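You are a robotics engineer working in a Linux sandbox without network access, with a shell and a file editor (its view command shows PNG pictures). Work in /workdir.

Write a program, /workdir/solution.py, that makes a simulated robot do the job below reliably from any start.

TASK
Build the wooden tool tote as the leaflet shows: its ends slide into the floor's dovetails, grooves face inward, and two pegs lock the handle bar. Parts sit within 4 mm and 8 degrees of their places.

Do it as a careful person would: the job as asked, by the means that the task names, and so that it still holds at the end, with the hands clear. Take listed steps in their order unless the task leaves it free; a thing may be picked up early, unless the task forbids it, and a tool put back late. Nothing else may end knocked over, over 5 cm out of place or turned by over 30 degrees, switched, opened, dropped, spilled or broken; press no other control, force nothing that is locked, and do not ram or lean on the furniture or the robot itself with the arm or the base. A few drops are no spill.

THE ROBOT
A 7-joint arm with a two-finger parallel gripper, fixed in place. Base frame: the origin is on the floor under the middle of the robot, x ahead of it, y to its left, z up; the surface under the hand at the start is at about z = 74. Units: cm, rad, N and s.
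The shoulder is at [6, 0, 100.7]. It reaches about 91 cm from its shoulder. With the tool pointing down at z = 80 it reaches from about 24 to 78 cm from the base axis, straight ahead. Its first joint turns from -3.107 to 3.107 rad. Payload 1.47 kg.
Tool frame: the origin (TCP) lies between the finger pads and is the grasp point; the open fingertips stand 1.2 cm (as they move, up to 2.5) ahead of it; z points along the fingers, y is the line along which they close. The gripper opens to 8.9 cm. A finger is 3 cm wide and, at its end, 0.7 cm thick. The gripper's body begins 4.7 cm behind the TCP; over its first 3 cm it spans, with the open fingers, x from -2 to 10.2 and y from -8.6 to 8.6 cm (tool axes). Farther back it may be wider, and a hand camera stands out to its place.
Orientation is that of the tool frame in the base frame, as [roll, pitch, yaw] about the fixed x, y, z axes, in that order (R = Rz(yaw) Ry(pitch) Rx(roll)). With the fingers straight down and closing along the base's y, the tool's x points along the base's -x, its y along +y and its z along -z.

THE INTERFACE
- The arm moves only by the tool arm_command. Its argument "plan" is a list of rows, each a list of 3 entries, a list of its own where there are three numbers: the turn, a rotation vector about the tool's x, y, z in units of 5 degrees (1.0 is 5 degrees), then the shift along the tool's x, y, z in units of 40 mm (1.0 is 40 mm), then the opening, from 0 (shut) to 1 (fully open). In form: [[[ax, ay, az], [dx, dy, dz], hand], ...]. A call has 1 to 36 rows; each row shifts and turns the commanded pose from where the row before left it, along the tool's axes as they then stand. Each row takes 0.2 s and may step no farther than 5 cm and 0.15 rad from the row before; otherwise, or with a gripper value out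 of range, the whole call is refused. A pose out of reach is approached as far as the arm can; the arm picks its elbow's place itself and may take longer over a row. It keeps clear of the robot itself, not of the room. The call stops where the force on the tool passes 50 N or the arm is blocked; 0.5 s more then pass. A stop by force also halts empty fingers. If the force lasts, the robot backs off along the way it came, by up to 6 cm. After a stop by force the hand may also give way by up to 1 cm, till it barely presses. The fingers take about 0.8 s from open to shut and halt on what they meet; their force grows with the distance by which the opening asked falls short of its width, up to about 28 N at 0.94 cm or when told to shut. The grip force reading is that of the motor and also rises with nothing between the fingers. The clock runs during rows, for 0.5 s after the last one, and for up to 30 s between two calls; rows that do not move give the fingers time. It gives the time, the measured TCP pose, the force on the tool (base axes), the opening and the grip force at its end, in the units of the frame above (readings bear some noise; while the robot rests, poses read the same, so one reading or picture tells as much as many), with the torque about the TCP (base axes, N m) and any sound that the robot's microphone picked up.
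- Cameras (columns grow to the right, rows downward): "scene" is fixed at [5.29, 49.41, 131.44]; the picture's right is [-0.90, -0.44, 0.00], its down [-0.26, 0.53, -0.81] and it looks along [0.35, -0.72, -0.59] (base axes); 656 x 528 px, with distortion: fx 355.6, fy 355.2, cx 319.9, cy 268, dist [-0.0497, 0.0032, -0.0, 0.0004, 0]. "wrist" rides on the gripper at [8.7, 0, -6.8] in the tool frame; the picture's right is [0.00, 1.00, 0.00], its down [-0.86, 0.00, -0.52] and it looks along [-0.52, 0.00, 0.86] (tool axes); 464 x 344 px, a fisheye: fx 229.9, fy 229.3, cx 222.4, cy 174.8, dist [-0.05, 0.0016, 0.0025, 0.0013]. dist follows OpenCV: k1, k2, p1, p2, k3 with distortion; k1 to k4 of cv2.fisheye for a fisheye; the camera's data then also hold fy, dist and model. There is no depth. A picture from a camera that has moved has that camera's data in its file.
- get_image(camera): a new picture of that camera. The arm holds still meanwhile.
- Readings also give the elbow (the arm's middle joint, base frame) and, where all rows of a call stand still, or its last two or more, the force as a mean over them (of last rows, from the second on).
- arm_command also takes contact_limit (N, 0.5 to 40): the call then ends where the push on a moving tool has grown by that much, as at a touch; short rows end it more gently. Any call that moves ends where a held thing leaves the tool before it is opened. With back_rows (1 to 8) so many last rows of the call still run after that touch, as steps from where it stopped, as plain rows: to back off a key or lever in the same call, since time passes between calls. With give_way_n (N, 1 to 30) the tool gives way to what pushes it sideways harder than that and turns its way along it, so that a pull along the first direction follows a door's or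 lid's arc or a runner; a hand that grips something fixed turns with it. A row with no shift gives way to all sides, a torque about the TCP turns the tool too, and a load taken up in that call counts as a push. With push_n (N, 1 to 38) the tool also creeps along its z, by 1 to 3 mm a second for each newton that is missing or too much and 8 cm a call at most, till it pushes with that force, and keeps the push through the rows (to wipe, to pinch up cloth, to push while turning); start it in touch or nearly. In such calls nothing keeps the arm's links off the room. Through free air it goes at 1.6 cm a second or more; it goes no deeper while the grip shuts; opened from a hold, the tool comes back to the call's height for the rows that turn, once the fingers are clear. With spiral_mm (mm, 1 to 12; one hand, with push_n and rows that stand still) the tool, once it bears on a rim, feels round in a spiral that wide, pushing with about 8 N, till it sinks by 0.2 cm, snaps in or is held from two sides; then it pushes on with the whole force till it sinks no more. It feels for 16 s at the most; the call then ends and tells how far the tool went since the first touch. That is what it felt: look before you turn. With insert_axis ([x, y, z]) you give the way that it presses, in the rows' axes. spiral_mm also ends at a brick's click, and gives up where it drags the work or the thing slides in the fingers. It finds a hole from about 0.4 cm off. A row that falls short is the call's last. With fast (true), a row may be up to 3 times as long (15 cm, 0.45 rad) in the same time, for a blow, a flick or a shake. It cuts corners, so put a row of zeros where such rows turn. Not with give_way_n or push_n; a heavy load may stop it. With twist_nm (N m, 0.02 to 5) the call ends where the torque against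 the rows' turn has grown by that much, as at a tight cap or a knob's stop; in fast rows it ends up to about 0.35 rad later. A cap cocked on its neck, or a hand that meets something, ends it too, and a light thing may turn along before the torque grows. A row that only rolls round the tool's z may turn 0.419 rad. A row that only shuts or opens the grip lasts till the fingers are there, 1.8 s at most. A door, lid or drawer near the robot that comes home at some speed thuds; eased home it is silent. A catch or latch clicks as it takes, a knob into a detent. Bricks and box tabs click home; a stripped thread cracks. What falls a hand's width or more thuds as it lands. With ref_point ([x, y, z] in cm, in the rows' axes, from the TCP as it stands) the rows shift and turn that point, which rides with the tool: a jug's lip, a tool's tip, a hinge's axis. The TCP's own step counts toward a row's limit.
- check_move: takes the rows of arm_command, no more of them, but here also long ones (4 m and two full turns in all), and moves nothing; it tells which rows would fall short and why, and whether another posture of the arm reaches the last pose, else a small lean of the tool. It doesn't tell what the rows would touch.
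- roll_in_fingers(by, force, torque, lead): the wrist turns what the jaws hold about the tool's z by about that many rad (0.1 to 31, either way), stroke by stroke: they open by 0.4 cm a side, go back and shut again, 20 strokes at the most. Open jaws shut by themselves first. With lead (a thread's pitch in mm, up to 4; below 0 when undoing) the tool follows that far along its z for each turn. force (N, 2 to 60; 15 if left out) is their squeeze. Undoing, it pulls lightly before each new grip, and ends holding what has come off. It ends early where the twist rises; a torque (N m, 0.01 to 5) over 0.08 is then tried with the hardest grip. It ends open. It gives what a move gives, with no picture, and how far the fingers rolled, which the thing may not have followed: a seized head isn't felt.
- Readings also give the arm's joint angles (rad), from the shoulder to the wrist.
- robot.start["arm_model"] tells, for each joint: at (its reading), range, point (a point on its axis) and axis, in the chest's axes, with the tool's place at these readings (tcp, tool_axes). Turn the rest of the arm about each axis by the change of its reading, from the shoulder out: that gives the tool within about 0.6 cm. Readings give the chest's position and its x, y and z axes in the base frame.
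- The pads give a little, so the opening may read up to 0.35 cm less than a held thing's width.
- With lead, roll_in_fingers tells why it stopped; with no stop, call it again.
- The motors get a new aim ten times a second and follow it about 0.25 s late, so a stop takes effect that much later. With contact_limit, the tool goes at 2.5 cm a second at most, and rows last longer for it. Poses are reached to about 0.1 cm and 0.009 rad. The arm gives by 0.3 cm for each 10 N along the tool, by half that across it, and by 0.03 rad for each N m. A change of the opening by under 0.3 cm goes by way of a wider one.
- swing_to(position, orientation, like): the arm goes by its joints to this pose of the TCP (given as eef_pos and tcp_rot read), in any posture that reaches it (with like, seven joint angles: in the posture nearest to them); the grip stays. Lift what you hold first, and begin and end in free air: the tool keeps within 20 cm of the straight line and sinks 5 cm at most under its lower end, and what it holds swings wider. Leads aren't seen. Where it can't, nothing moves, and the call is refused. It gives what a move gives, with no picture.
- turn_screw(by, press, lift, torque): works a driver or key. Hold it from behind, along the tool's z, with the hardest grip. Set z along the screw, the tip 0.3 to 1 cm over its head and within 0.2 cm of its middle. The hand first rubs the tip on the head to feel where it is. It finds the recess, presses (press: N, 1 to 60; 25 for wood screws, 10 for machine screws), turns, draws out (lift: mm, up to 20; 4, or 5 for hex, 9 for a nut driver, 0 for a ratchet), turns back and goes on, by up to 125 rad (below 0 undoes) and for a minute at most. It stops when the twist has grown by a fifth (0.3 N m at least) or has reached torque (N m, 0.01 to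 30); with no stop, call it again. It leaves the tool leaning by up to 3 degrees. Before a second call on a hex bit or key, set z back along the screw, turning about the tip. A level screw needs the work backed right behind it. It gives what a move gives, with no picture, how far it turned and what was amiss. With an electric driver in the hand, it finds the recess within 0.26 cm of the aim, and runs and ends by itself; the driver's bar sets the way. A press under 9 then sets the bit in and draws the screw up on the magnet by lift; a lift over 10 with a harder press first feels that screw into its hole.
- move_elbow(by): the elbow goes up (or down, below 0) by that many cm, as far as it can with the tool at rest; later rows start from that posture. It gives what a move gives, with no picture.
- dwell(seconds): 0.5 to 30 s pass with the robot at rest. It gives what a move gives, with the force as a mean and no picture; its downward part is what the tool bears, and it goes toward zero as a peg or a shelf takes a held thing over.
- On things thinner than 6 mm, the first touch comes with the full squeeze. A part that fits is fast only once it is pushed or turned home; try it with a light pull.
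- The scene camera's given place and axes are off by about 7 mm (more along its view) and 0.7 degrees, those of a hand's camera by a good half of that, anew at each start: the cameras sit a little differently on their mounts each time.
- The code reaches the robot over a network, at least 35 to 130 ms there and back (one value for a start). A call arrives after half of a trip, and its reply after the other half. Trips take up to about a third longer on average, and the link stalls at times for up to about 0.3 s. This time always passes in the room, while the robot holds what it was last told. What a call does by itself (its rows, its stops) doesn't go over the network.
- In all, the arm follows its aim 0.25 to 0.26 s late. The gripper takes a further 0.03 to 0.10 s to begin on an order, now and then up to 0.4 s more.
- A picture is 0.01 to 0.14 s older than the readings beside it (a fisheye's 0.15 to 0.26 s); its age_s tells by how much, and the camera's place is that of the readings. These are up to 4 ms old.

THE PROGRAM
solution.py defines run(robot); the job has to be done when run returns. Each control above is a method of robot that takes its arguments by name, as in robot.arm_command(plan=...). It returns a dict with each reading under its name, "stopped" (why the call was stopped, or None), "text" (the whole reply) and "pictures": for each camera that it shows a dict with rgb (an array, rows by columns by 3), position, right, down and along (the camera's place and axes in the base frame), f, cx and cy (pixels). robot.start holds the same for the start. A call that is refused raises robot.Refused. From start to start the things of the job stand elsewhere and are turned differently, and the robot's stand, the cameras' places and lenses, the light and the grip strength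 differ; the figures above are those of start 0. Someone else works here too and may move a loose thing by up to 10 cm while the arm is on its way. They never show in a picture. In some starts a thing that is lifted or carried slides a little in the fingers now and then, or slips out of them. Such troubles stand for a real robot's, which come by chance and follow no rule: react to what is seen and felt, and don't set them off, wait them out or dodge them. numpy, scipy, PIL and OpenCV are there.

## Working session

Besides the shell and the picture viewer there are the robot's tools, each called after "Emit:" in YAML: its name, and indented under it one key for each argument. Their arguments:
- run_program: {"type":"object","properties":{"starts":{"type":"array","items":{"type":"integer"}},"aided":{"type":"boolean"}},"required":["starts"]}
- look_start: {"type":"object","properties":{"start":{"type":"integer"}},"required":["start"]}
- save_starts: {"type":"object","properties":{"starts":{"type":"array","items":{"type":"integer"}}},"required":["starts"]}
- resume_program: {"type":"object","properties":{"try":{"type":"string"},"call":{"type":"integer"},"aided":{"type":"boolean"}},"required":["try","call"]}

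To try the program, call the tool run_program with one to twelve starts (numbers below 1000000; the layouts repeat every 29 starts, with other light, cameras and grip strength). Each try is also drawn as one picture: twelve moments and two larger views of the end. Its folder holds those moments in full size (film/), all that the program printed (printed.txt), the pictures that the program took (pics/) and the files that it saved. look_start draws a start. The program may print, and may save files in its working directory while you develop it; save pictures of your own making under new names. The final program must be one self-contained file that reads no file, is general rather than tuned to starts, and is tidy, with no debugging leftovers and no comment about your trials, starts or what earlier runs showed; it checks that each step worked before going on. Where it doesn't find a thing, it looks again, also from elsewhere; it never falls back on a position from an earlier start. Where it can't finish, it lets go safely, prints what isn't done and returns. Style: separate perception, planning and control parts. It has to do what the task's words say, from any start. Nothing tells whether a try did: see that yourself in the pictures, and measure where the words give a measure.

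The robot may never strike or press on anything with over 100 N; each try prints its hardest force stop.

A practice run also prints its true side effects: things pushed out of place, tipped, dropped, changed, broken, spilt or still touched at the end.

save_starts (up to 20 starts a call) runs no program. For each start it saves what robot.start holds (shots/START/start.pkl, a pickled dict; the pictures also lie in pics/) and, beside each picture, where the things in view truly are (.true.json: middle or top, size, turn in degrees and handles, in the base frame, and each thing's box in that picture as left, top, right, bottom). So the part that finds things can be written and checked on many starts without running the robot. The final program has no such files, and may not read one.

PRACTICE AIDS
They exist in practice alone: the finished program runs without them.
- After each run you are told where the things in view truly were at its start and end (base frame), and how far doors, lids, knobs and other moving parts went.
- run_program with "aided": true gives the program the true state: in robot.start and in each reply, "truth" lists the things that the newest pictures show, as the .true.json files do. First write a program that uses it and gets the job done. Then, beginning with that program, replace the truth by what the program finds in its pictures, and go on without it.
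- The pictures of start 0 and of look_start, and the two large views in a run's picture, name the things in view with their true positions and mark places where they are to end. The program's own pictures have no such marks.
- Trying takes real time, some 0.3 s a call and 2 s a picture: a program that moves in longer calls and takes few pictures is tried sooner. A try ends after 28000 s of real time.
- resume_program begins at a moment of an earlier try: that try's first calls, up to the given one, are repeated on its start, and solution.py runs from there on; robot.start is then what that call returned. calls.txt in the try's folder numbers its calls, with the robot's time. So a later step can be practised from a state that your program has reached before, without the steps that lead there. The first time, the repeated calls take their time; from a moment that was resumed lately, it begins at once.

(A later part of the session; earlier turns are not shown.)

```bash
cd /workdir && cat src/0_geometry.py src/1_kit.py src/3_control.py
```

```text
"""Builds the knock-down tool tote: ends, sides, dividers, handle bar, pegs.

Lengths are in cm and poses are 4x4 matrices. The kit frame lies on top of the board under the
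middle of the tote's floor: x runs along the floor, y towards the leaflet, z up.
"""
import collections
import contextlib
import functools
import itertools

import cv2
import numpy as np
from scipy import ndimage
from scipy.spatial import ConvexHull, cKDTree
from scipy.spatial.transform import Rotation


class Trouble(Exception):
    """A step did not work."""


# ======================================================================================
# Geometry
# ======================================================================================

def pose(position=(0, 0, 0), axes=None):
    T = np.eye(4)
    T[:3, 3] = position
    if axes is not None:
        T[:3, :3] = axes
    return T


def shift(x=0.0, y=0.0, z=0.0):
    return pose((x, y, z))


def turn(axis, degrees):
    return pose(axes=Rotation.from_euler(axis, degrees, degrees=True).as_matrix())


def from_vector(v):
    """The pose with shift v[:3] and rotation vector v[3:]."""
    return pose(v[:3], Rotation.from_rotvec(v[3:]).as_matrix())


def to_vector(T):
    return np.r_[T[:3, 3], Rotation.from_matrix(T[:3, :3]).as_rotvec()]


def inverse(T):
    return pose(-T[:3, :3].T @ T[:3, 3], T[:3, :3].T)


def apply(T, points):
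    """Moves points by a pose, or by each of a stack of poses."""
    origin = T[:3, 3] if T.ndim == 2 else T[:, None, :3, 3]
    return np.asarray(points, float) @ np.swapaxes(T[..., :3, :3], -1, -2) + origin


def poses(positions, rotations):
    """A stack of poses."""
    T = np.tile(np.eye(4), (len(positions), 1, 1))
    T[:, :3, 3], T[:, :3, :3] = positions, rotations.as_matrix()
    return T


def between(A, B, share):
    """The pose that lies the given share of the way from A to B."""
    return A @ from_vector(share * to_vector(inverse(A) @ B))


def gap(A, B):
    """How far apart two poses are, counting a turn by what it does at 10 cm."""
    return np.linalg.norm(to_vector(inverse(A) @ B) * (1, 1, 1, 10, 10, 10))


def at_height(T, z):
    return shift(z=z - T[2, 3]) @ T


def heading(T):
    """The direction of a pose's x axis about the vertical, in degrees."""
    return np.degrees(np.arctan2(T[1, 0], T[0, 0]))


def unit(v):
    return v / (np.linalg.norm(v, axis=-1, keepdims=True) + 1e-12)


def box(x0, x1, y0, y1, z0, z1):
    return np.array(list(itertools.product((x0, x1), (y0, y1), (z0, z1))), float)


def prism(axis, low, high, outline):
    return np.array([np.insert(np.array(p, float), axis, t) for t in (low, high) for p in outline])


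def mirrored(solids, axis):
    """The solids together with their mirror images."""
    return solids + [s * np.where(np.arange(3) == axis, -1, 1) for s in solids]


class Solid:
    """A union of convex pieces, each given by its corners."""

    def __init__(self, pieces):
        self.pieces = pieces
        self.hulls = [ConvexHull(p) for p in pieces]
        self.planes = [h.equations[np.unique(h.equations.round(5) + 0.0, axis=0, return_index=True)[1]]
                       for h in self.hulls]
        self.corners = np.vstack(pieces)
        self.low, self.high = self.corners.min(0), self.corners.max(0)
        self.size = self.high - self.low
        self.middle = (self.low + self.high) / 2
        self.bounds = np.c_[np.r_[np.eye(3), -np.eye(3)], np.r_[-self.high, self.low]]

    def distance(self, points):
        """About how far the points lie outside the solid; negative inside."""
        return np.min([(points @ E[:, :3].T + E[:, 3]).max(-1) for E in self.planes], axis=0)

    def surface(self, count):
        """About so many points spread over the outside, and the normals there, as long as each point's area."""
        triangles = np.vstack([p[h.simplices] for p, h in zip(self.pieces, self.hulls)])
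        normals = np.vstack([h.equations[:, :3] for h in self.hulls])
        sides = triangles[:, 1:] - triangles[:, :1]
        areas = np.cumsum(np.linalg.norm(np.cross(sides[:, 0], sides[:, 1]), axis=1) / 2)
        k = np.arange(count) + 0.5
        which = np.searchsorted(areas, k / count * areas[-1])
        spot = np.outer(k, (0.7549, 0.5698)) % 1
        spot = np.where(spot.sum(1, keepdims=True) > 1, 1 - spot, spot)
        points = triangles[which, 0] + np.einsum("nk,nkd->nd", spot, sides[which])
        outer = self.distance(points + 0.02 * normals[which]) > 0
        return points[outer], normals[which][outer] * areas[-1] / count

    def hides(self, points, eye, grow=-0.015):
        """Which of the points cannot be seen from the eye."""
        hidden = np.zeros(len(points), bool)
        near = np.flatnonzero(self._crosses(self.bounds, points, eye, max(grow, 0)))
        if len(near):
            hidden[near] = np.any([self._crosses(E, points[near], eye, grow) for E in self.planes], axis=0)
        return hidden

    @staticmethod
    def _crosses(planes, points, eye, grow):
        a = planes[:, :3] @ points.T + (planes[:, 3:] - grow)
        b = (planes[:, :3] @ eye + planes[:, 3] - grow)[:, None]
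        t = a / np.where(np.abs(a - b) < 1e-12, 1e-12, a - b)
        enter = np.where(a > 0, np.where(b > 0, 2, t), 0).max(0)
        leave = np.where((a <= 0) & (b > 0), t, 1).min(0)
        return enter < leave


class Shape(Solid):
    """A solid with points along its outer edges, to be matched with pictures."""

    def __init__(self, pieces, gap=0.25):
        super().__init__(pieces)
        points, steps, faces = [], [], []
        for corners, hull in zip(pieces, self.hulls):
            for i, k in itertools.product(range(len(hull.simplices)), range(3)):
                j = hull.neighbors[i, k]
                a, b = corners[np.delete(hull.simplices[i], k)]
                length = np.linalg.norm(b - a)
                if j > i and hull.equations[i, :3] @ hull.equations[j, :3] < 0.9 and length > 0.3:
                    n = max(1, round(length / gap))
                    points.append(a + np.outer((np.arange(n) + 0.5) / n, b - a))
                    steps.append(np.tile((b - a) / n, (n, 1)))
                    faces.append(np.tile(hull.equations[[i, j], :3], (n, 1, 1)))
        lines = np.repeat(np.arange(len(points)), [len(p) for p in points])
        points, steps = np.vstack(points), np.vstack(steps)
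        across = unit(np.cross(steps, (0.31, 0.53, 0.79)))
        other = np.cross(unit(steps), across)
        angles = np.arange(24)[:, None, None] * np.pi / 12
        ring = points + 0.02 * (np.cos(angles) * across + np.sin(angles) * other)
        outer = (self.distance(ring) <= 1e-9).mean(0) < 0.43
        self.points, self.steps, self.lines = points[outer], steps[outer], lines[outer]
        self.faces = np.vstack(faces)[outer]
        self.skin = np.vstack([self.corners, self.points[::max(1, round(0.75 / gap))], self.surface(400)[0]])

    def turned(self, axis, degrees):
        """The motion that turns the shape about its middle."""
        return shift(*self.middle) @ turn(axis, degrees) @ shift(*-self.middle)


class Room:
    """How far the places around the board lie from the table and from the given solids, up to 3 cm."""
    LOW, HIGH, CELL, RANGE = np.array([-54.0, -32.0, -3.0]), np.array([54.0, 32.0, 32.0]), 0.5, 3.0

    def __init__(self, table_z, solids):
        self.axes = axes = [np.arange(a, b + 0.01, self.CELL, dtype=np.float32) for a, b in zip(self.LOW, self.HIGH)]
        self.field = np.tile(np.minimum(axes[2] - table_z, self.RANGE), (len(axes[0]), len(axes[1]), 1))
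        for solid, T in solids:
            for corners, planes in zip(solid.pieces, solid.planes):
                corners, planes = apply(T, corners), (planes @ inverse(T)).astype(np.float32)
                block = tuple(slice(*np.searchsorted(axis, (low - self.RANGE, high + self.RANGE)))
                              for axis, low, high in zip(axes, corners.min(0), corners.max(0)))
                x, y, z = np.ix_(*(axis[part] for axis, part in zip(axes, block)))
                outside = functools.reduce(np.maximum, (a * x + b * y + (c * z + d) for a, b, c, d in planes))
                self.field[block] = np.minimum(self.field[block], outside)

    def clearance(self, T, points, order=1):
        """The least distance of the points when they are moved by a pose, or by each of a stack of poses."""
        cells = np.moveaxis((apply(T, points) - self.LOW) / self.CELL, -1, 0)
        return ndimage.map_coordinates(self.field, cells, order=order, mode="nearest").min(-1)

    def lowered(self, T, points):
        """The stack of poses, each let down from above till one of the points meets something."""
        tops = np.where(self.field < 0.1, self.axes[2], self.LOW[2]).max(2)
        moved = apply(T, points)
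        cells = np.moveaxis((moved[..., :2] - self.LOW[:2]) / self.CELL, -1, 0)
        T = T.copy()
        T[:, 2, 3] += (ndimage.map_coordinates(tops, cells, order=0, mode="nearest") - moved[..., 2]).max(1)
        return T

# ======================================================================================
# The kit and the hand
# ======================================================================================

TABLE_Z = 74.0
BOARD_THICKNESS = 1.2
FLOOR_TOP = 1.8
SLOT_X = 11.5          # the dovetail slots, from the middle of the floor
TAIL_HEIGHT = 0.9
SHOULDER_Z = 6.6       # on an end: where its grooves open
GROOVE_Y = 5.61        # on an end: the middle of its grooves
GROOVE_FOOT_Z = 2.0
WINDOW_Z = (10.8, 13.1)
NOTCH_Z = 2.75         # on a side: where its tenons begin
DIVIDER_X = (-5.5, 0.0, 5.5)
PEG_HOLE_X = 12.8
PEG_SHANK = 3.3
LEVELS = (-BOARD_THICKNESS, 0.0, 0.4, 0.87, 1.2, FLOOR_TOP)    # table, board, peg block, slots, rests, floor


def end_shape():
    """Upright on its tail, with the grooves towards -x."""
    def half(z):
        return 4.8 - 2.42 * (z - SHOULDER_Z) / (14.5 - SHOULDER_Z)

    def slab(z0, z1, y0=None):
        left = [-half(z) if y0 is None else y0 for z in (z0, z1)]
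        return prism(0, -0.6, 0.6, [(left[0], z0), (half(z0), z0), (half(z1), z1), (left[1], z1)])

    tail = np.vstack([box(-0.45, 0.45, -4.55, 4.55, 0, 0), box(-0.3, 0.3, -4.9, 4.9, TAIL_HEIGHT, TAIL_HEIGHT)])
    return Shape([tail, box(-0.6, 0.6, -6.9, 6.9, TAIL_HEIGHT, GROOVE_FOOT_Z),
                  box(-0.6, 0.6, -5.04, 5.04, GROOVE_FOOT_Z, SHOULDER_Z),
                  slab(SHOULDER_Z, WINDOW_Z[0]), slab(WINDOW_Z[1], 14.5)]
                 + mirrored([box(-0.6, 0.6, 6.18, 6.9, GROOVE_FOOT_Z, SHOULDER_Z),
                             box(0.0, 0.6, 5.04, 6.18, GROOVE_FOOT_Z, SHOULDER_Z),
                             slab(*WINDOW_Z, y0=1.075)], 1))


def side_shape():
    """Upright along x, with the grooves towards +y."""
    return Shape([box(-10.85, 10.85, -0.5, 0.1, 0, 7.2)]
                 + mirrored([box(10.85, 11.45, -0.5, 0.5, NOTCH_Z, 7.2), box(0.47, 5.03, 0.1, 0.5, 0, 7.2),
                             box(5.97, 10.85, 0.1, 0.5, 0, 7.2)], 0))


def bar_shape():
    """Along x about its middle, with the peg holes along z."""
    tip = np.vstack([box(13.6, 15.0, -1, 1, -1, 1), box(15.3, 15.3, -0.7, 0.7, -0.7, 0.7)])
    return Shape([box(-12, 12, -1, 1, -1, 1)] + mirrored([tip] + mirrored([box(12, 13.6, 0.57, 1, -1, 1)], 1), 0))


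def floor_shape():
    middle = prism(1, -5, 5, [(-10.92, 0.87), (10.92, 0.87), (11.12, FLOOR_TOP), (-11.12, FLOOR_TOP)])
    lip = prism(1, -5, 5, [(12.08, 0.87), (14, 0.87), (14, FLOOR_TOP), (11.88, FLOOR_TOP)])
    return Shape([box(-14, 14, -5, 5, 0, 0.87), middle] + mirrored([lip], 0))


END, SIDE, BAR, FLOOR = end_shape(), side_shape(), bar_shape(), floor_shape()
DIVIDER = Shape([box(-0.4, 0.4, -5.45, 5.45, 0, 5.67)])
PEG = Shape([box(-0.58, 0.58, -0.41, 0.41, 0, PEG_SHANK), box(-0.58, 0.58, -1.18, 1.18, PEG_SHANK, 4.97)])

# Where the board's racks hold the parts.
RACKS = {
    "first end": (END, shift(-20, -7)),
    "second end": (END, shift(-26.8, -7) @ turn("z", 180)),
    "first side": (SIDE, shift(27, -6.3) @ turn("z", 180)),
    "second side": (SIDE, shift(27, -12.5)),
    "first divider": (DIVIDER, shift(-22.5, 8.5)),
    "second divider": (DIVIDER, shift(-30, 8.5)),
    "third divider": (DIVIDER, shift(-33.5, -7)),
    "handle bar": (BAR, shift(0, 11.8, 2.2)),
    "first peg": (PEG, shift(25, 6, 0.4)),
    "second peg": (PEG, shift(31, 6, 0.4)),
}


def fittings_shape():
    """The stops, rests and rails that are fixed to the board."""
    rails = {END: mirrored([box(0.68, 1.46, -3.5, 3.5, 0, 2.4)], 0),
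             SIDE: mirrored([box(-4.5, 4.5, 0.58, 1.36, 0, 2.2)], 1),
             DIVIDER: mirrored([box(0.48, 1.26, -3, 3, 0, 1.8)], 0)}
    stops = mirrored([box(12.4, 14, 5.08, 6.06, 0, 0.7)], 1) + [box(14.08, 15.05, -3.5, 3.5, 0, 0.7)]
    peg_block = [box(23, 33, 4.8, 5.48, 0, 2.4), box(23, 33, 6.52, 7.2, 0, 2.4), box(23, 33, 5.48, 6.52, 0, 0.4)]
    peg_block += [box(x0, x1, 5.48, 6.52, 0.4, 2.4) for x0, x1 in ((23, 24.3), (25.7, 30.3), (31.7, 33))]
    return Shape(mirrored(stops + [box(8.4, 9.6, 10, 13.6, 0, 1.2)], 0) + peg_block
                 + [apply(T, rail) for shape, T in RACKS.values() for rail in rails.get(shape, [])])


FITTINGS = fittings_shape()
BOARD = Shape([box(-39, 39, -15, 15, -BOARD_THICKNESS, 0)], gap=0.5)

# Where the leaflet may stand, if it is right behind the board.
LEAFLET_SPACE = Solid([prism(0, -38, 38, [(16.6, -BOARD_THICKNESS), (30, 25), (45, 25), (45, -BOARD_THICKNESS)])])

FULL_OPENING = 8.92
CAMERA_MOUNT = pose((8.66, 0, -6.76), Rotation.from_euler("zy", (90, -31.15), degrees=True).as_matrix())


def fingertip_lead(opening):
    """How far the fingertips stand ahead of the TCP."""
    return -2.98 + np.sqrt(5.5 ** 2 - (opening / 2 - 0.9) ** 2)


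@functools.lru_cache(maxsize=None)
def hand_shape(opening, with_camera=True):
    """Fingers, knuckles, body and camera in the tool frame."""
    y, tip = opening / 2, fingertip_lead(opening)
    swing = np.arcsin((y - 0.9) / 5.5) + 0.49
    elbow = np.array([3.5, -9.0]) + 5.5 * np.array([np.sin(swing), np.cos(swing)])
    blade = prism(0, -1.6, 1.6, [(y, tip), (y + 0.7, tip), (y + 1.2, tip - 1.8), (y + 1.2, tip - 3.8), (y, tip - 3.8)])
    bracket = prism(0, -1.3, 1.3, [(y, tip - 3.8), (y + 1.6, tip - 3.8), (y + 3.3, tip - 5.9), (y + 3.3, tip - 6.8),
                                   (1.4, -7.5), (y, tip - 5.2)])
    knuckle = prism(0, -0.65, 0.65, [(y + 2.6, tip - 5.6), elbow + (0, 0.3), elbow - (0, 0.5), (3.5, -9.6)])
    body = np.vstack([box(-2, 2, -4.4, 4.4, -4.7, -4.7), box(-2.2, 2.2, -5.3, 5.3, -5.6, -5.6),
                      box(-3.6, 3.6, -4.6, 4.6, -14.5, -14.5)])
    motor, wrist = box(-5.8, -3, -1.8, 1.8, -12.2, -8), box(-3.9, 3.9, -3.9, 3.9, -26, -14.5)
    pieces = mirrored([blade, bracket, knuckle], 1) + [body, motor, wrist]
    if with_camera:
        pieces += [apply(CAMERA_MOUNT, box(-1.8, 1.8, -1.4, 1.4, -2.5, 0)),
                   np.vstack([box(8.6, 9.4, -0.7, 0.7, -8.4, -8.4), box(3.4, 4.4, -0.7, 0.7, -13, -13)])]
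    return Shape(pieces, gap=0.6)



# ======================================================================================
# Control
# ======================================================================================

class Slipped(Trouble):
    """The held part has left the fingers."""


class Arm:
    """Moves the tool along straight legs and keeps track of the pose that it was told to hold.

    A leg is a goal pose and the length of the steps towards it; a step takes 0.2 s.
    """

    def __init__(self, robot):
        self.robot = robot
        self._note(robot.start)
        self.aim = self.tool
        self.trail = collections.deque([self.aim], maxlen=10)
        self.hand = min(self.opening / FULL_OPENING, 1.0)
        self.held_width = 0.0

    def _note(self, reply):
        self.reply = reply
        self.tool = pose(reply["eef_pos"], Rotation.from_euler("xyz", reply["tcp_rot"]).as_matrix())
        self.opening = reply["width"]
        self.settled = False

    def _check_grip(self):
        if self.opening < self.held_width - 0.45:
            self.held_width = 0.0
            raise Slipped("it slipped in the fingers")

    def _aims(self, legs):
        aims = [self.aim]
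        for goal, step in legs:
            start = aims[-1]
            way = to_vector(inverse(start) @ goal)
            count = max(np.linalg.norm(way[:3]) / step, np.linalg.norm(way[3:]) / min(0.14, 0.045 * step), 1)
            aims += [between(start, goal, share) for share in np.linspace(0, 1, int(np.ceil(count)) + 1)[1:]]
        return aims

    def _rows(self, aims):
        steps = [to_vector(inverse(a) @ b) for a, b in zip(aims, aims[1:])]
        return [[(s[3:] / np.radians(5)).tolist(), (s[:3] / 4).tolist(), self.hand] for s in steps]

    def _send(self, aims, **options):
        self._note(self.robot.arm_command(plan=self._rows(aims), **options))
        arrived = not self.reply["stopped"] and gap(aims[-1], self.tool) < 1.5
        self.aim, self.settled = aims[-1], arrived and gap(aims[-2], aims[-1]) < 0.1
        if "push_n" in options:
            self.aim = self.tool
        elif not arrived:
            passed = [between(a, b, share) for a, b in zip(aims, aims[1:]) for share in np.linspace(0, 1, 11)]
            self.aim = min(passed, key=lambda T: gap(T, self.tool))
            if gap(self.aim, self.tool) > 0.4:
                self.aim = self.tool
        self.trail.extend(aims[:np.argmin([gap(T, self.aim) for T in aims]) + 1])
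        self._check_grip()
        return arrived

    def reaches(self, goals):
        """Whether the arm could go through the poses from where it is."""
        aims = [self.aim] + [T for T, after in zip(goals, goals[1:]) if gap(T, after) > 0.01] + goals[-1:]
        try:
            return "fall short" not in self.robot.check_move(plan=self._rows(aims))["text"]
        except self.robot.Refused:
            return False

    def attempt(self, *legs, **options):
        """Follows the legs; tells whether the tool got to their end."""
        aims = self._aims(legs)
        return all(self._send(aims[i:i + 37], **options) for i in range(0, len(aims) - 1, 36))

    def move(self, *legs, **options):
        if not self.attempt(*legs, **options):
            raise Trouble(f"the arm was stopped ({self.reply['stopped'] or 'out of reach'})")

    def easing(self, goal, start=None, step=2.0):
        """Legs that reach the goal slowly, since the joints then come to rest nearest to their aims."""
        start = self.aim if start is None else start
        far = gap(start, goal)
        legs = [(between(goal, start, rest / far), s) for rest, s in ((1.2, step), (0.3, 0.3)) if far > 1.2 * rest]
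        return legs + [(goal, 0.06)]

    def trim(self):
        """Takes up the offset between the aim and the tool, which is in free air, but for the joints' backlash."""
        self.aim = between(self.aim, self.tool, 1 - 0.1 / max(gap(self.aim, self.tool), 0.2))

    def feel_round(self, way, force, width):
        """Bears on a rim along a direction in the base frame and circles till the held part sinks."""
        self.attempt((self.aim, 1), push_n=force, spiral_mm=10 * width, insert_axis=(way @ self.aim[:3, :3]).tolist())

    def swing(self, goal, joints):
        """Goes to a pose in a posture like the given one, or else straight there."""
        angles = Rotation.from_matrix(goal[:3, :3]).as_euler("xyz")
        try:
            self._note(self.robot.swing_to(position=goal[:3, 3].tolist(), orientation=angles.tolist(), like=joints))
            self.aim = goal if gap(goal, self.tool) < 0.5 else self.tool
        except self.robot.Refused:
            self.attempt((goal, 3))

    def prepare_opening(self, width):
        """The fingers go to this width during the next move."""
        self.hand, self.held_width = float(np.clip(width / FULL_OPENING, 0, 1)), 0.0

    def set_opening(self, width):
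        self.prepare_opening(width)
        self.attempt((self.aim, 1))

    def grip(self, width):
        """Shuts the fingers; tells whether they hold something of about this width."""
        self.set_opening(0)
        self.held_width = self.opening if abs(self.opening - width) < 0.3 + 0.12 * width else 0.0
        return self.held_width > 0

    def picture(self, camera):
        if not self.settled:
            self._note(self.robot.dwell(seconds=0.5))
            self.settled = True
            self._check_grip()
        return self.robot.get_image(camera=camera)["pictures"][camera]
```

```bash
cd /workdir && cat src/4_planning.py
```

```text
# ======================================================================================
# Planning
# ======================================================================================

SHOULDER = np.array([6.0, 0.0, 100.7])
ARM_LENGTH = 64.9      # from the shoulder to the wrist, stretched out
WRIST_OFFSET = (24.7, 7.6)    # from the TCP to the wrist, along the tool and across it
CLEAR_Z = 19.5         # at this height over the board the empty hand clears the tote
DOWN = np.array([0.0, 0.0, -1.0])
FINGER_PLAY = 1.3      # how much wider than a part the fingers open

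# Where the parts belong, in the floor's frame and in the leaflet's order.
SEATS = {
    "first end": shift(SLOT_X, 0, FLOOR_TOP - TAIL_HEIGHT),
    "second end": shift(-SLOT_X, 0, FLOOR_TOP - TAIL_HEIGHT) @ turn("z", 180),
    "first side": shift(0, GROOVE_Y, 0.3) @ turn("z", 180),
    "second side": shift(0, -GROOVE_Y, 0.3),
    "first divider": shift(5.5, 0, FLOOR_TOP),
    "second divider": shift(0, 0, FLOOR_TOP),
    "third divider": shift(-5.5, 0, FLOOR_TOP),
    "handle bar": shift(0, 0, 12.7),
    "first peg": shift(PEG_HOLE_X, 0, 13.7 - PEG_SHANK),
    "second peg": shift(-PEG_HOLE_X, 0, 13.7 - PEG_SHANK),
}
ENDS = ("first end", "second end")

# The ends slide easily in their dovetails, so they are looked over once more before the bar goes in.
STEPS = (*list(SEATS)[:7], *ENDS, *list(SEATS)[7:])

# The parts that take each kind of part, and the height on it at which they first meet.
TAKERS = {SIDE: (ENDS, 7.2), DIVIDER: (("first side", "second side"), 5.6), BAR: (ENDS, 0.0),
          PEG: (("handle bar",), PEG_SHANK)}

# The half turns that leave a part the same.
SYMMETRIES = {END: "", SIDE: "", DIVIDER: "xyz", BAR: "xyz", PEG: "z"}

# How deep a part goes into its rack.
RACK_DEPTH = {END: 2.4, SIDE: 2.2, DIVIDER: 1.8, BAR: 0.0, PEG: 2.0}

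# How the parts can be pinched: the axis across the fingers, the width, the points between the pads,
# and whether that holds the part exactly enough to fit it.
PINCHES = {
    END: [(0, 1.2, [(0, 0, 10.3)], True), (0, 1.2, [(0, y, 3) for y in (-3.5, 3.5)], False),
          (1, 6.0, [(0, 0, 13.2)], False)],
    SIDE: [(1, 1.0, [(x, 0, z) for x in (-8, -2, 2, 8) for z in (1.8, 5.4)], True),
           (2, 7.2, [(x, 0, 3.6) for x in (-8, -2, 2, 8)], False)],
    DIVIDER: [(0, 0.8, [(0, y, z) for y in (-3.5, -2.5, 0, 2.5, 3.5) for z in (1.1, 4.57)], True),
              (2, 5.67, [(0, y, 2.83) for y in (-3.5, -2, 0, 2, 3.5)], False)],
    BAR: [(axis, 2.0, [(x, 0, 0) for x in (-8, -6, -3, 3, 6, 8)], True) for axis in (1, 2)],
    PEG: [(0, 1.16, [(0, 0, 4.75)], True), (0, 1.16, [(0, 0, 3.6)], False), (1, 2.36, [(0, 0, 4.3)], False)],
}


def downward(x, y, z, facing=90, lean=0):
    """A tool pose that points down, with the camera towards the heading `facing` and the fingers leaning that way."""
    return shift(x, y, z) @ turn("z", facing) @ turn("x", 180) @ turn("y", lean)


SURVEY_POSES = [downward(0, 0, 25), downward(-20, 0, 21, 90, 20), downward(-10, -2, 19.5, 10),
                downward(4, 0, 9, 0), downward(4, 0, 9, 90, -15), downward(2, 0, 9, 180), downward(22, -2, 19.5)]
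REVIEW_POSES = [downward(9, -5, 22, 135, 20), downward(-9, -5, 22, 45, 20), downward(0, -3, 25, 90, 10)]


def lookout(azimuth):
    """A pose in the base frame, high over the table, from which to look for the board."""
    return turn("z", azimuth) @ downward(42, 0, TABLE_Z + 38, 0, 20)


def search_poses(near):
    """Rounds of tool poses from which to look for a part: around a point, over the whole board, then obliquely."""
    x, y = np.clip(near[0], -26, 26), np.clip(near[1], -10, 6)
    return [[downward(x + 11, y - 2, 23, 160, 20), downward(x, y - 7, 23, 90, 20), downward(x - 11, y - 2, 23, 20, 20)],
            [downward(u, -8, 27, 90, 25) for u in (-24, 0, 24)],
            [downward(x - 14, y - 8, 21, 45, 45), downward(x, y + 1, 21, 90, 0), downward(x + 14, y - 8, 21, 135, 45)]]


def ready_joints(goal):
    """A posture with the elbow up for a tool pose that points down."""
    azimuth = np.arctan2(*(goal[:2, 3] - SHOULDER[:2])[::-1])
    roll = (azimuth - np.radians(heading(goal)) + np.pi) % (2 * np.pi) - np.pi
    return [float(azimuth), -0.4, 0.0, 2.1, 0.0, 1.3, float(roll)]


def namings(shape):
    return [pose()] + [shape.turned(axis, 180) for axis in SYMMETRIES[shape]]


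def seat_of(part, world):
    """Where the part belongs on the board, given how the parts that take it really stand."""
    seat = world.floor.T @ SEATS[part.name]
    if part.shape not in TAKERS:
        return seat
    names, height = TAKERS[part.shape]
    joints = []
    for name in names:
        there, joint = SEATS[name], apply(SEATS[part.name], (0, 0, height))
        if len(names) == 2:
            across = np.argmax(np.abs(there[:2, 3]))
            joint[across] = there[across, 3]
        joints.append((apply(world.floor.T, joint), apply(world.place_of(world.parts[name]) @ inverse(there), joint)))
    planned, real = np.array(joints).transpose(1, 0, 2)
    span, offsets = planned[-1] - planned[0], real - planned
    yaw = np.cross(span, offsets[-1] - offsets[0])[2] / max(span @ span, 1)
    mean = offsets.mean(0) * {BAR: (0, 1, 0), PEG: (1, 1, 1)}.get(part.shape, (1, 1, 0))
    return shift(*mean) @ pose(seat[:3, 3], turn("z", np.degrees(yaw))[:3, :3] @ seat[:3, :3])


def misfit(part, seat, world):
    """The shift of the part's middle from a seat, and its turn in degrees."""
    T = min((world.place_of(part) @ naming for naming in namings(part.shape)), key=lambda T: gap(T, seat))
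    return (apply(T, part.shape.middle) - apply(seat, part.shape.middle),
            np.degrees(np.linalg.norm(to_vector(inverse(seat) @ T)[3:])))


class Joint:
    """A straight way by which a part goes to a goal.

    The rims are the distances from the goal at which the part enters something. The gate is the point
    where it first does so, and the part comes to the way's mouth from `aside`.
    """

    def __init__(self, goal, way, rims, gate=None, aside=(0, 0, 0)):
        self.goal, self.way, self.rims = goal, np.array(way, float), rims
        self.mouth = self.short_by(rims[0] + 0.8)
        self.gate = self.mouth[:3, 3] if gate is None else gate
        self.start = shift(*aside) @ self.mouth

    def short_by(self, distance):
        return shift(*(-distance * self.way)) @ self.goal

    def left(self, T):
        return (self.goal[:3, 3] - T[:3, 3]) @ self.way

    def holds(self, T):
        """Whether a part at the pose has entered already."""
        on_way = self.short_by(self.left(T))
        off = apply(T @ inverse(on_way), self.gate) - self.gate
        turned = np.linalg.norm(to_vector(inverse(on_way) @ T)[3:])
        return -5 < self.left(T) < self.rims[0] and turned < 0.5 and np.linalg.norm(np.cross(off, self.way)) < 0.6

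    def left_for(self, shape, T):
        """How far a part at the pose has still to go, however its frame is named; None if it has not entered."""
        return next((self.left(T @ naming) for naming in namings(shape) if self.holds(T @ naming)), None)

    def poses_from(self, left):
        return np.array([self.short_by(distance) for distance in np.linspace(left, 0, 2 + int(abs(left) / 2))])


def joint_of(part, world, halfway=False):
    """The way into the part's seat. The bar needs a new grip `halfway`, where it balances in the first end."""
    seat = seat_of(part, world)
    if part.shape is END:
        way = world.floor.T[:3, 1]
        return Joint(shift(z=0.08) @ seat, way, (9.9,), seat[:3, 3] - 5 * way, (0, 0, 1.4))
    if part.shape is BAR:
        line = shift(z=0.15) @ seat
        goal, rims = (line @ shift(SLOT_X), (15.9,)) if halfway else (line, (27.4, 4.4))
        return Joint(goal, -line[:3, 0], rims, apply(line, (SLOT_X, 0, 0)), (1, 0, 0))
    if part.shape is PEG:
        return Joint(shift(z=1.65) @ seat, DOWN, (1.65,), aside=(1.6 * np.sign(seat[0, 3]), 0, 0.7))
    return Joint(shift(z=0.1) @ seat, DOWN, (7.1, 4.35) if part.shape is SIDE else (5.6,))


def press_pose(seat):
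    """Where the shut fingertips touch a peg that is home, clear of the end beside it."""
    x, y, z = apply(seat, (0, 0, PEG.high[2] + 0.1 + fingertip_lead(0)))
    return downward(x + 0.3 * np.sign(x), y, z)


def blocks(other, part, joint, world):
    """Whether another part lies in the way that a part takes into its joint."""
    way = np.r_[joint.poses_from(joint.left(joint.mouth)), [joint.start]]
    return other.shape.distance(apply(inverse(world.place_of(other)) @ way, part.shape.skin)).min() < 1.2


def rack_joints(shape, room, on_end=False):
    """The ways into the free racks for a shape; a plate can also stand on end in them."""
    stances = [pose()]
    if on_end:
        stances = [shape.turned("xyz"[np.argmin(shape.size)], angle) for angle in (90, -90) if shape in (SIDE, DIVIDER)]
    joints = []
    for (kind, rack), stance, half_turn in itertools.product(RACKS.values(), stances, (0, 180)):
        if kind is shape and room.clearance(rack, [shape.middle]) > 0.3:
            lowest = apply(stance, shape.corners)[:, 2].min() - shape.low[2]
            goal = shift(z=0.1 - lowest) @ rack @ turn("z", half_turn) @ stance
            if room.clearance(goal, shape.skin) > -0.15:
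                joints.append(Joint(goal, DOWN, (RACK_DEPTH[shape],)))
    return joints


@functools.lru_cache(maxsize=None)
def grips_of(shape):
    """Tool poses in the part's frame, each with its width and whether it is fit for the joints."""
    grips = []
    for axis, width, points, exact in PINCHES[shape]:
        closing = [turn("z", -90), pose(), turn("x", 90)][axis]
        for point, angle, flip in itertools.product(points, range(0, 360, 15), (0, 180)):
            T = shift(*point) @ closing @ turn("y", angle) @ turn("z", flip) @ shift(z=1.2 - fingertip_lead(width))
            grips.append((T, width, exact))
    return grips


def tool_poses(c):
    """The poses for rows of position, facing and two tilts."""
    rotations = Rotation.from_rotvec(c[:, 3:4] * (0, 0, 1)) * Rotation.from_rotvec(np.c_[c[:, 4:], np.zeros(len(c))])
    return poses(c[:, :3], rotations * Rotation.from_rotvec((np.pi, 0, 0)))


def leg_poses(a, b, cm, rad):
    """Poses from one set of tool coordinates to another, at most so far apart."""
    count = max(np.linalg.norm(b[:3] - a[:3]) / cm, np.linalg.norm(b[3:] - a[3:]) / rad, 1)
    return tool_poses(np.linspace(a, b, int(np.ceil(count)) + 1)[1:])


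# A way to move a part: how its frame is renamed, the tool's pose in that frame, the width held,
# the shift from which the tool comes in, and the joint to which the part goes.
Move = collections.namedtuple("Move", "naming grip width run_up joint")


class Planner:
    """Chooses grips and ways for the hand that keep clear of all known things but the part to be moved."""
    MARGIN = 1.1

    def __init__(self, world, part=None, leeway=0.0):
        self.room, self.part = world.room(part, leeway), part
        self.place = part and world.place_of(part)
        self.shoulder = apply(inverse(world.kit.T), SHOULDER)

    def in_reach(self, T):
        """For each of a stack of tool poses, whether the arm is long enough for it."""
        back = T[:, :3, 3] - WRIST_OFFSET[0] * T[:, :3, 2] - self.shoulder
        along = (back * T[:, :3, 2]).sum(1)
        across = np.linalg.norm(np.cross(back, T[:, :3, 2]), axis=1)
        return np.hypot(along, across - WRIST_OFFSET[1]) < ARM_LENGTH - 1

    def coordinates(self, T):
        """Position, facing and tilts of a tool pose. The facing is counted so that the wrist keeps off its stop."""
        R = Rotation.from_matrix(T[:3, :3] * (1, -1, -1))
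        ahead = np.arctan2(*(T[:2, 3] - self.shoulder[:2])[::-1])
        facing = (2 * np.arctan2(*R.as_quat()[2:]) - ahead + np.pi) % (2 * np.pi) - np.pi + ahead
        return np.r_[T[:3, 3], facing, (Rotation.from_rotvec((0, 0, -facing)) * R).as_rotvec()[:2]]

    @staticmethod
    def _corners(path):
        """Poses along a path of tool coordinates; each corner comes twice, so that the arm does not cut it."""
        legs = [leg_poses(a, b, np.inf, 0.6) for a, b in zip(path, path[1:]) if np.abs(a - b).max() > 1e-6]
        return [T for leg in legs for T in (*leg, leg[-1])]

    def overpass(self, start, goal, opening):
        """A way for the empty hand over everything."""
        a, b = self.coordinates(start), self.coordinates(goal)
        for z in np.arange(CLEAR_Z, 40, 2):
            high_a, high_b = (np.r_[c[:2], max(c[2], z), c[3:]] for c in (a, b))
            if self.room.clearance(leg_poses(high_a, high_b, 1.5, 0.1), hand_shape(opening).skin, 0).min() > 1.4:
                return self._corners([a, high_a, high_b, b])
        raise Trouble("there is no free way for the hand")

    def load(self, grip, width):
        """Points on the hand and on the held part, in the tool's frame."""
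        return np.vstack([hand_shape(width).skin[::2], apply(inverse(grip), self.part.shape.skin)])

    def clear_above(self, T, load):
        """The tool pose raised till its load is clear of everything."""
        for rise in np.arange(0, 18, 0.25):
            if self.room.clearance(shift(z=rise) @ T, load, 0) > self.MARGIN:
                return shift(z=rise) @ T
        raise Trouble("there is no room above it")

    def route(self, start, goal, load):
        """A free way for the loaded hand that is short and low, as poses after the start."""
        a, b = self.coordinates(start), self.coordinates(self.clear_above(goal, load))
        rises = (0, 1.5, 3, 5, 8, 11, 14, 18)
        stops = [tuple(a[:2]), tuple(b[:2]), *itertools.product(range(-32, 33, 8), (-11.5, -7, 0, 7, 11.5))]
        paths = np.array([[a, (*a[:2], za, *a[3:]), (a[0], y if square else a[1], za, *a[3:]), (x, y, za, *turned),
                           (x, y, zb, *turned), (*b[:2], zb, *b[3:]), b]
                          for za, zb, (x, y), turned, square in
                          itertools.product(a[2] + rises, b[2] + rises, stops, (a[3:], b[3:]), (False, True))])
        lengths = np.linalg.norm(np.diff(paths[..., :3], axis=1), axis=2)
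        heights = (paths[:, 1:, 2] + paths[:, :-1, 2]) / 2 - min(a[2], b[2])
        costs = (lengths * (1 + 0.15 * heights) + 2 * (lengths > 0.01)).sum(1)

        @functools.lru_cache(maxsize=None)
        def free(p, q):
            leg = leg_poses(np.array(p), np.array(q), 0.9, 0.06)
            return self.in_reach(leg).all() and self.room.clearance(leg, load, 0).min() > self.MARGIN - 0.3

        for path in paths[np.argsort(costs)]:
            corners = [tuple(c) for c in path]
            if all(free(p, q) for p, q in zip(corners, corners[1:])):
                return self._corners(path)
        raise Trouble("there is no free way for it")

    def hand_fits(self, T, width):
        """For each of a stack of tool poses, whether the hand has room there, both shut on a width and opened."""
        skin = np.vstack([hand_shape(opening).skin for opening in (width, min(width + FINGER_PLAY, FULL_OPENING))])
        fingers = skin[:, 2] > -2
        return (self.room.clearance(T, skin[fingers]) > 0.12) & (self.room.clearance(T, skin[~fingers]) > 0.4) & self.in_reach(T)

    def _strain(self, T):
        """How awkward a tool pose is for the arm."""
        c = self.coordinates(T)
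        ahead = np.arctan2(*(T[:2, 3] - self.shoulder[:2])[::-1])
        inward = max(-unit(T[:2, 3] - self.shoulder[:2]) @ T[:2, 2], 0)
        return c[4:] @ c[4:] + 0.01 * (c[3] - ahead) ** 4 + 0.3 * inward ** 2

    def run_up(self, place, grip, width):
        """The shift that takes the opened hand off the part to where it can rise freely; or None."""
        shape, tool = self.part.shape, place @ grip
        hand, shifts = hand_shape(min(width + FINGER_PLAY, FULL_OPENING)).skin, []
        for way in (upward(tool), -tool[:3, 2]):
            tools = np.array([shift(*(back * way)) @ tool for back in range(16)])
            apart = shape.distance(apply(inverse(place) @ tools, hand)).min(1)
            length = np.argmax(apart > 1.4)
            above = np.array([shift(z=rise) @ tools[length] for rise in (0, 2, 4, 7, 10)])
            if (length and apart[:length].min() > 0.15 and self.hand_fits(np.r_[tools[1:length], above], width).all()
                    and shape.distance(apply(inverse(place) @ above, hand)).min() > 1):
                shifts.append(length * way)
        return min(shifts, key=np.linalg.norm, default=None)

    def _shallower(self, place, grip, width):
        """The grip, drawn back as far as the hand needs for room; None if the pads would then hold too little."""
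        tool = place @ grip
        tools = np.array([shift(*(back * upward(tool))) @ tool for back in np.arange(21) * 0.1])
        fits = self.hand_fits(tools, width)
        grip = inverse(place) @ tools[fits.argmax()]
        pad = np.mgrid[-1.4:1.5:0.2, 0:1, -2.9:0:0.2].reshape(3, -1).T + (0, 0, fingertip_lead(width))
        held_area = (self.part.shape.distance(apply(grip, pad)) < 0).sum() * 0.04
        return grip if fits.any() and held_area > 0.3 else None

    def _options(self, joints, exact_only, entered):
        """Joints, namings and grips that have the fingers pointing no higher than level, each with a cost."""
        shape = self.part.shape
        for joint, naming, (grip, width, exact) in itertools.product(joints, namings(shape), grips_of(shape)):
            place = self.place @ naming
            tools = place @ grip, joint.goal @ grip
            if (exact or not exact_only) and max(T[2, 2] for T in tools) < 0.05 and (not entered or joint.holds(place)):
                lever = sum(np.linalg.norm((T[:3, :3] @ (apply(grip, (0, 0, 1.2)) - shape.middle))[:2])
                            for T in (place, joint.goal))
                cost = sum(map(self._strain, tools)) + 0.02 * lever + 0.01 * gap(*tools)
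                yield cost + 0.5 * (shape is BAR and not tip_in_view(grip)), joint, naming, grip, width

    def moves(self, joints, exact_only, entered=False):
        """The ways to take the part into one of the joints, the easiest first."""
        options = sorted(self._options(joints, exact_only, entered), key=lambda option: option[0])
        for _, joint, naming, grip, width in options[:600]:
            place = self.place @ naming
            way_in = joint.poses_from(joint.left(place if entered else joint.mouth))
            if not self.hand_fits(shift(z=0.5) @ way_in[-1:] @ grip, width).all():
                continue
            grip = self._shallower(place, grip, width)
            if grip is not None and self.hand_fits(way_in @ grip, width).all():
                run_ups = [self.run_up(T, grip, width) for T in (place, joint.goal)]
                if all(run_up is not None for run_up in run_ups):
                    yield Move(naming, grip, width, run_ups[0], joint)

    def outline(self, move, start, entered):
        """The main tool poses of a move, to try whether the arm reaches them; empty if there is no free way."""
        tool = self.place @ move.naming @ move.grip
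        try:
            way = self.overpass(start, shift(*move.run_up) @ tool, move.width) + [tool]
            if not entered:
                load = self.load(move.grip, move.width)
                way += self.route(self.clear_above(tool, load), move.joint.start @ move.grip, load)
        except Trouble:
            return []
        return way + [move.joint.goal @ move.grip]


def upward(tool):
    """The steepest direction in which the fingers can slide along the faces that they pinch."""
    return unit(-DOWN - tool[2, 1] * tool[:3, 1]) if abs(tool[2, 1]) < 0.9 else -tool[:3, 2]


def tip_in_view(grip):
    """Whether the wrist camera has the bar's leading tip before it, with this grip."""
    x, y, z = apply(inverse(grip @ CAMERA_MOUNT), (BAR.low[0] - 1.5, 0, 1))
    return np.hypot(x, y) < 0.85 * z and y < 0
```

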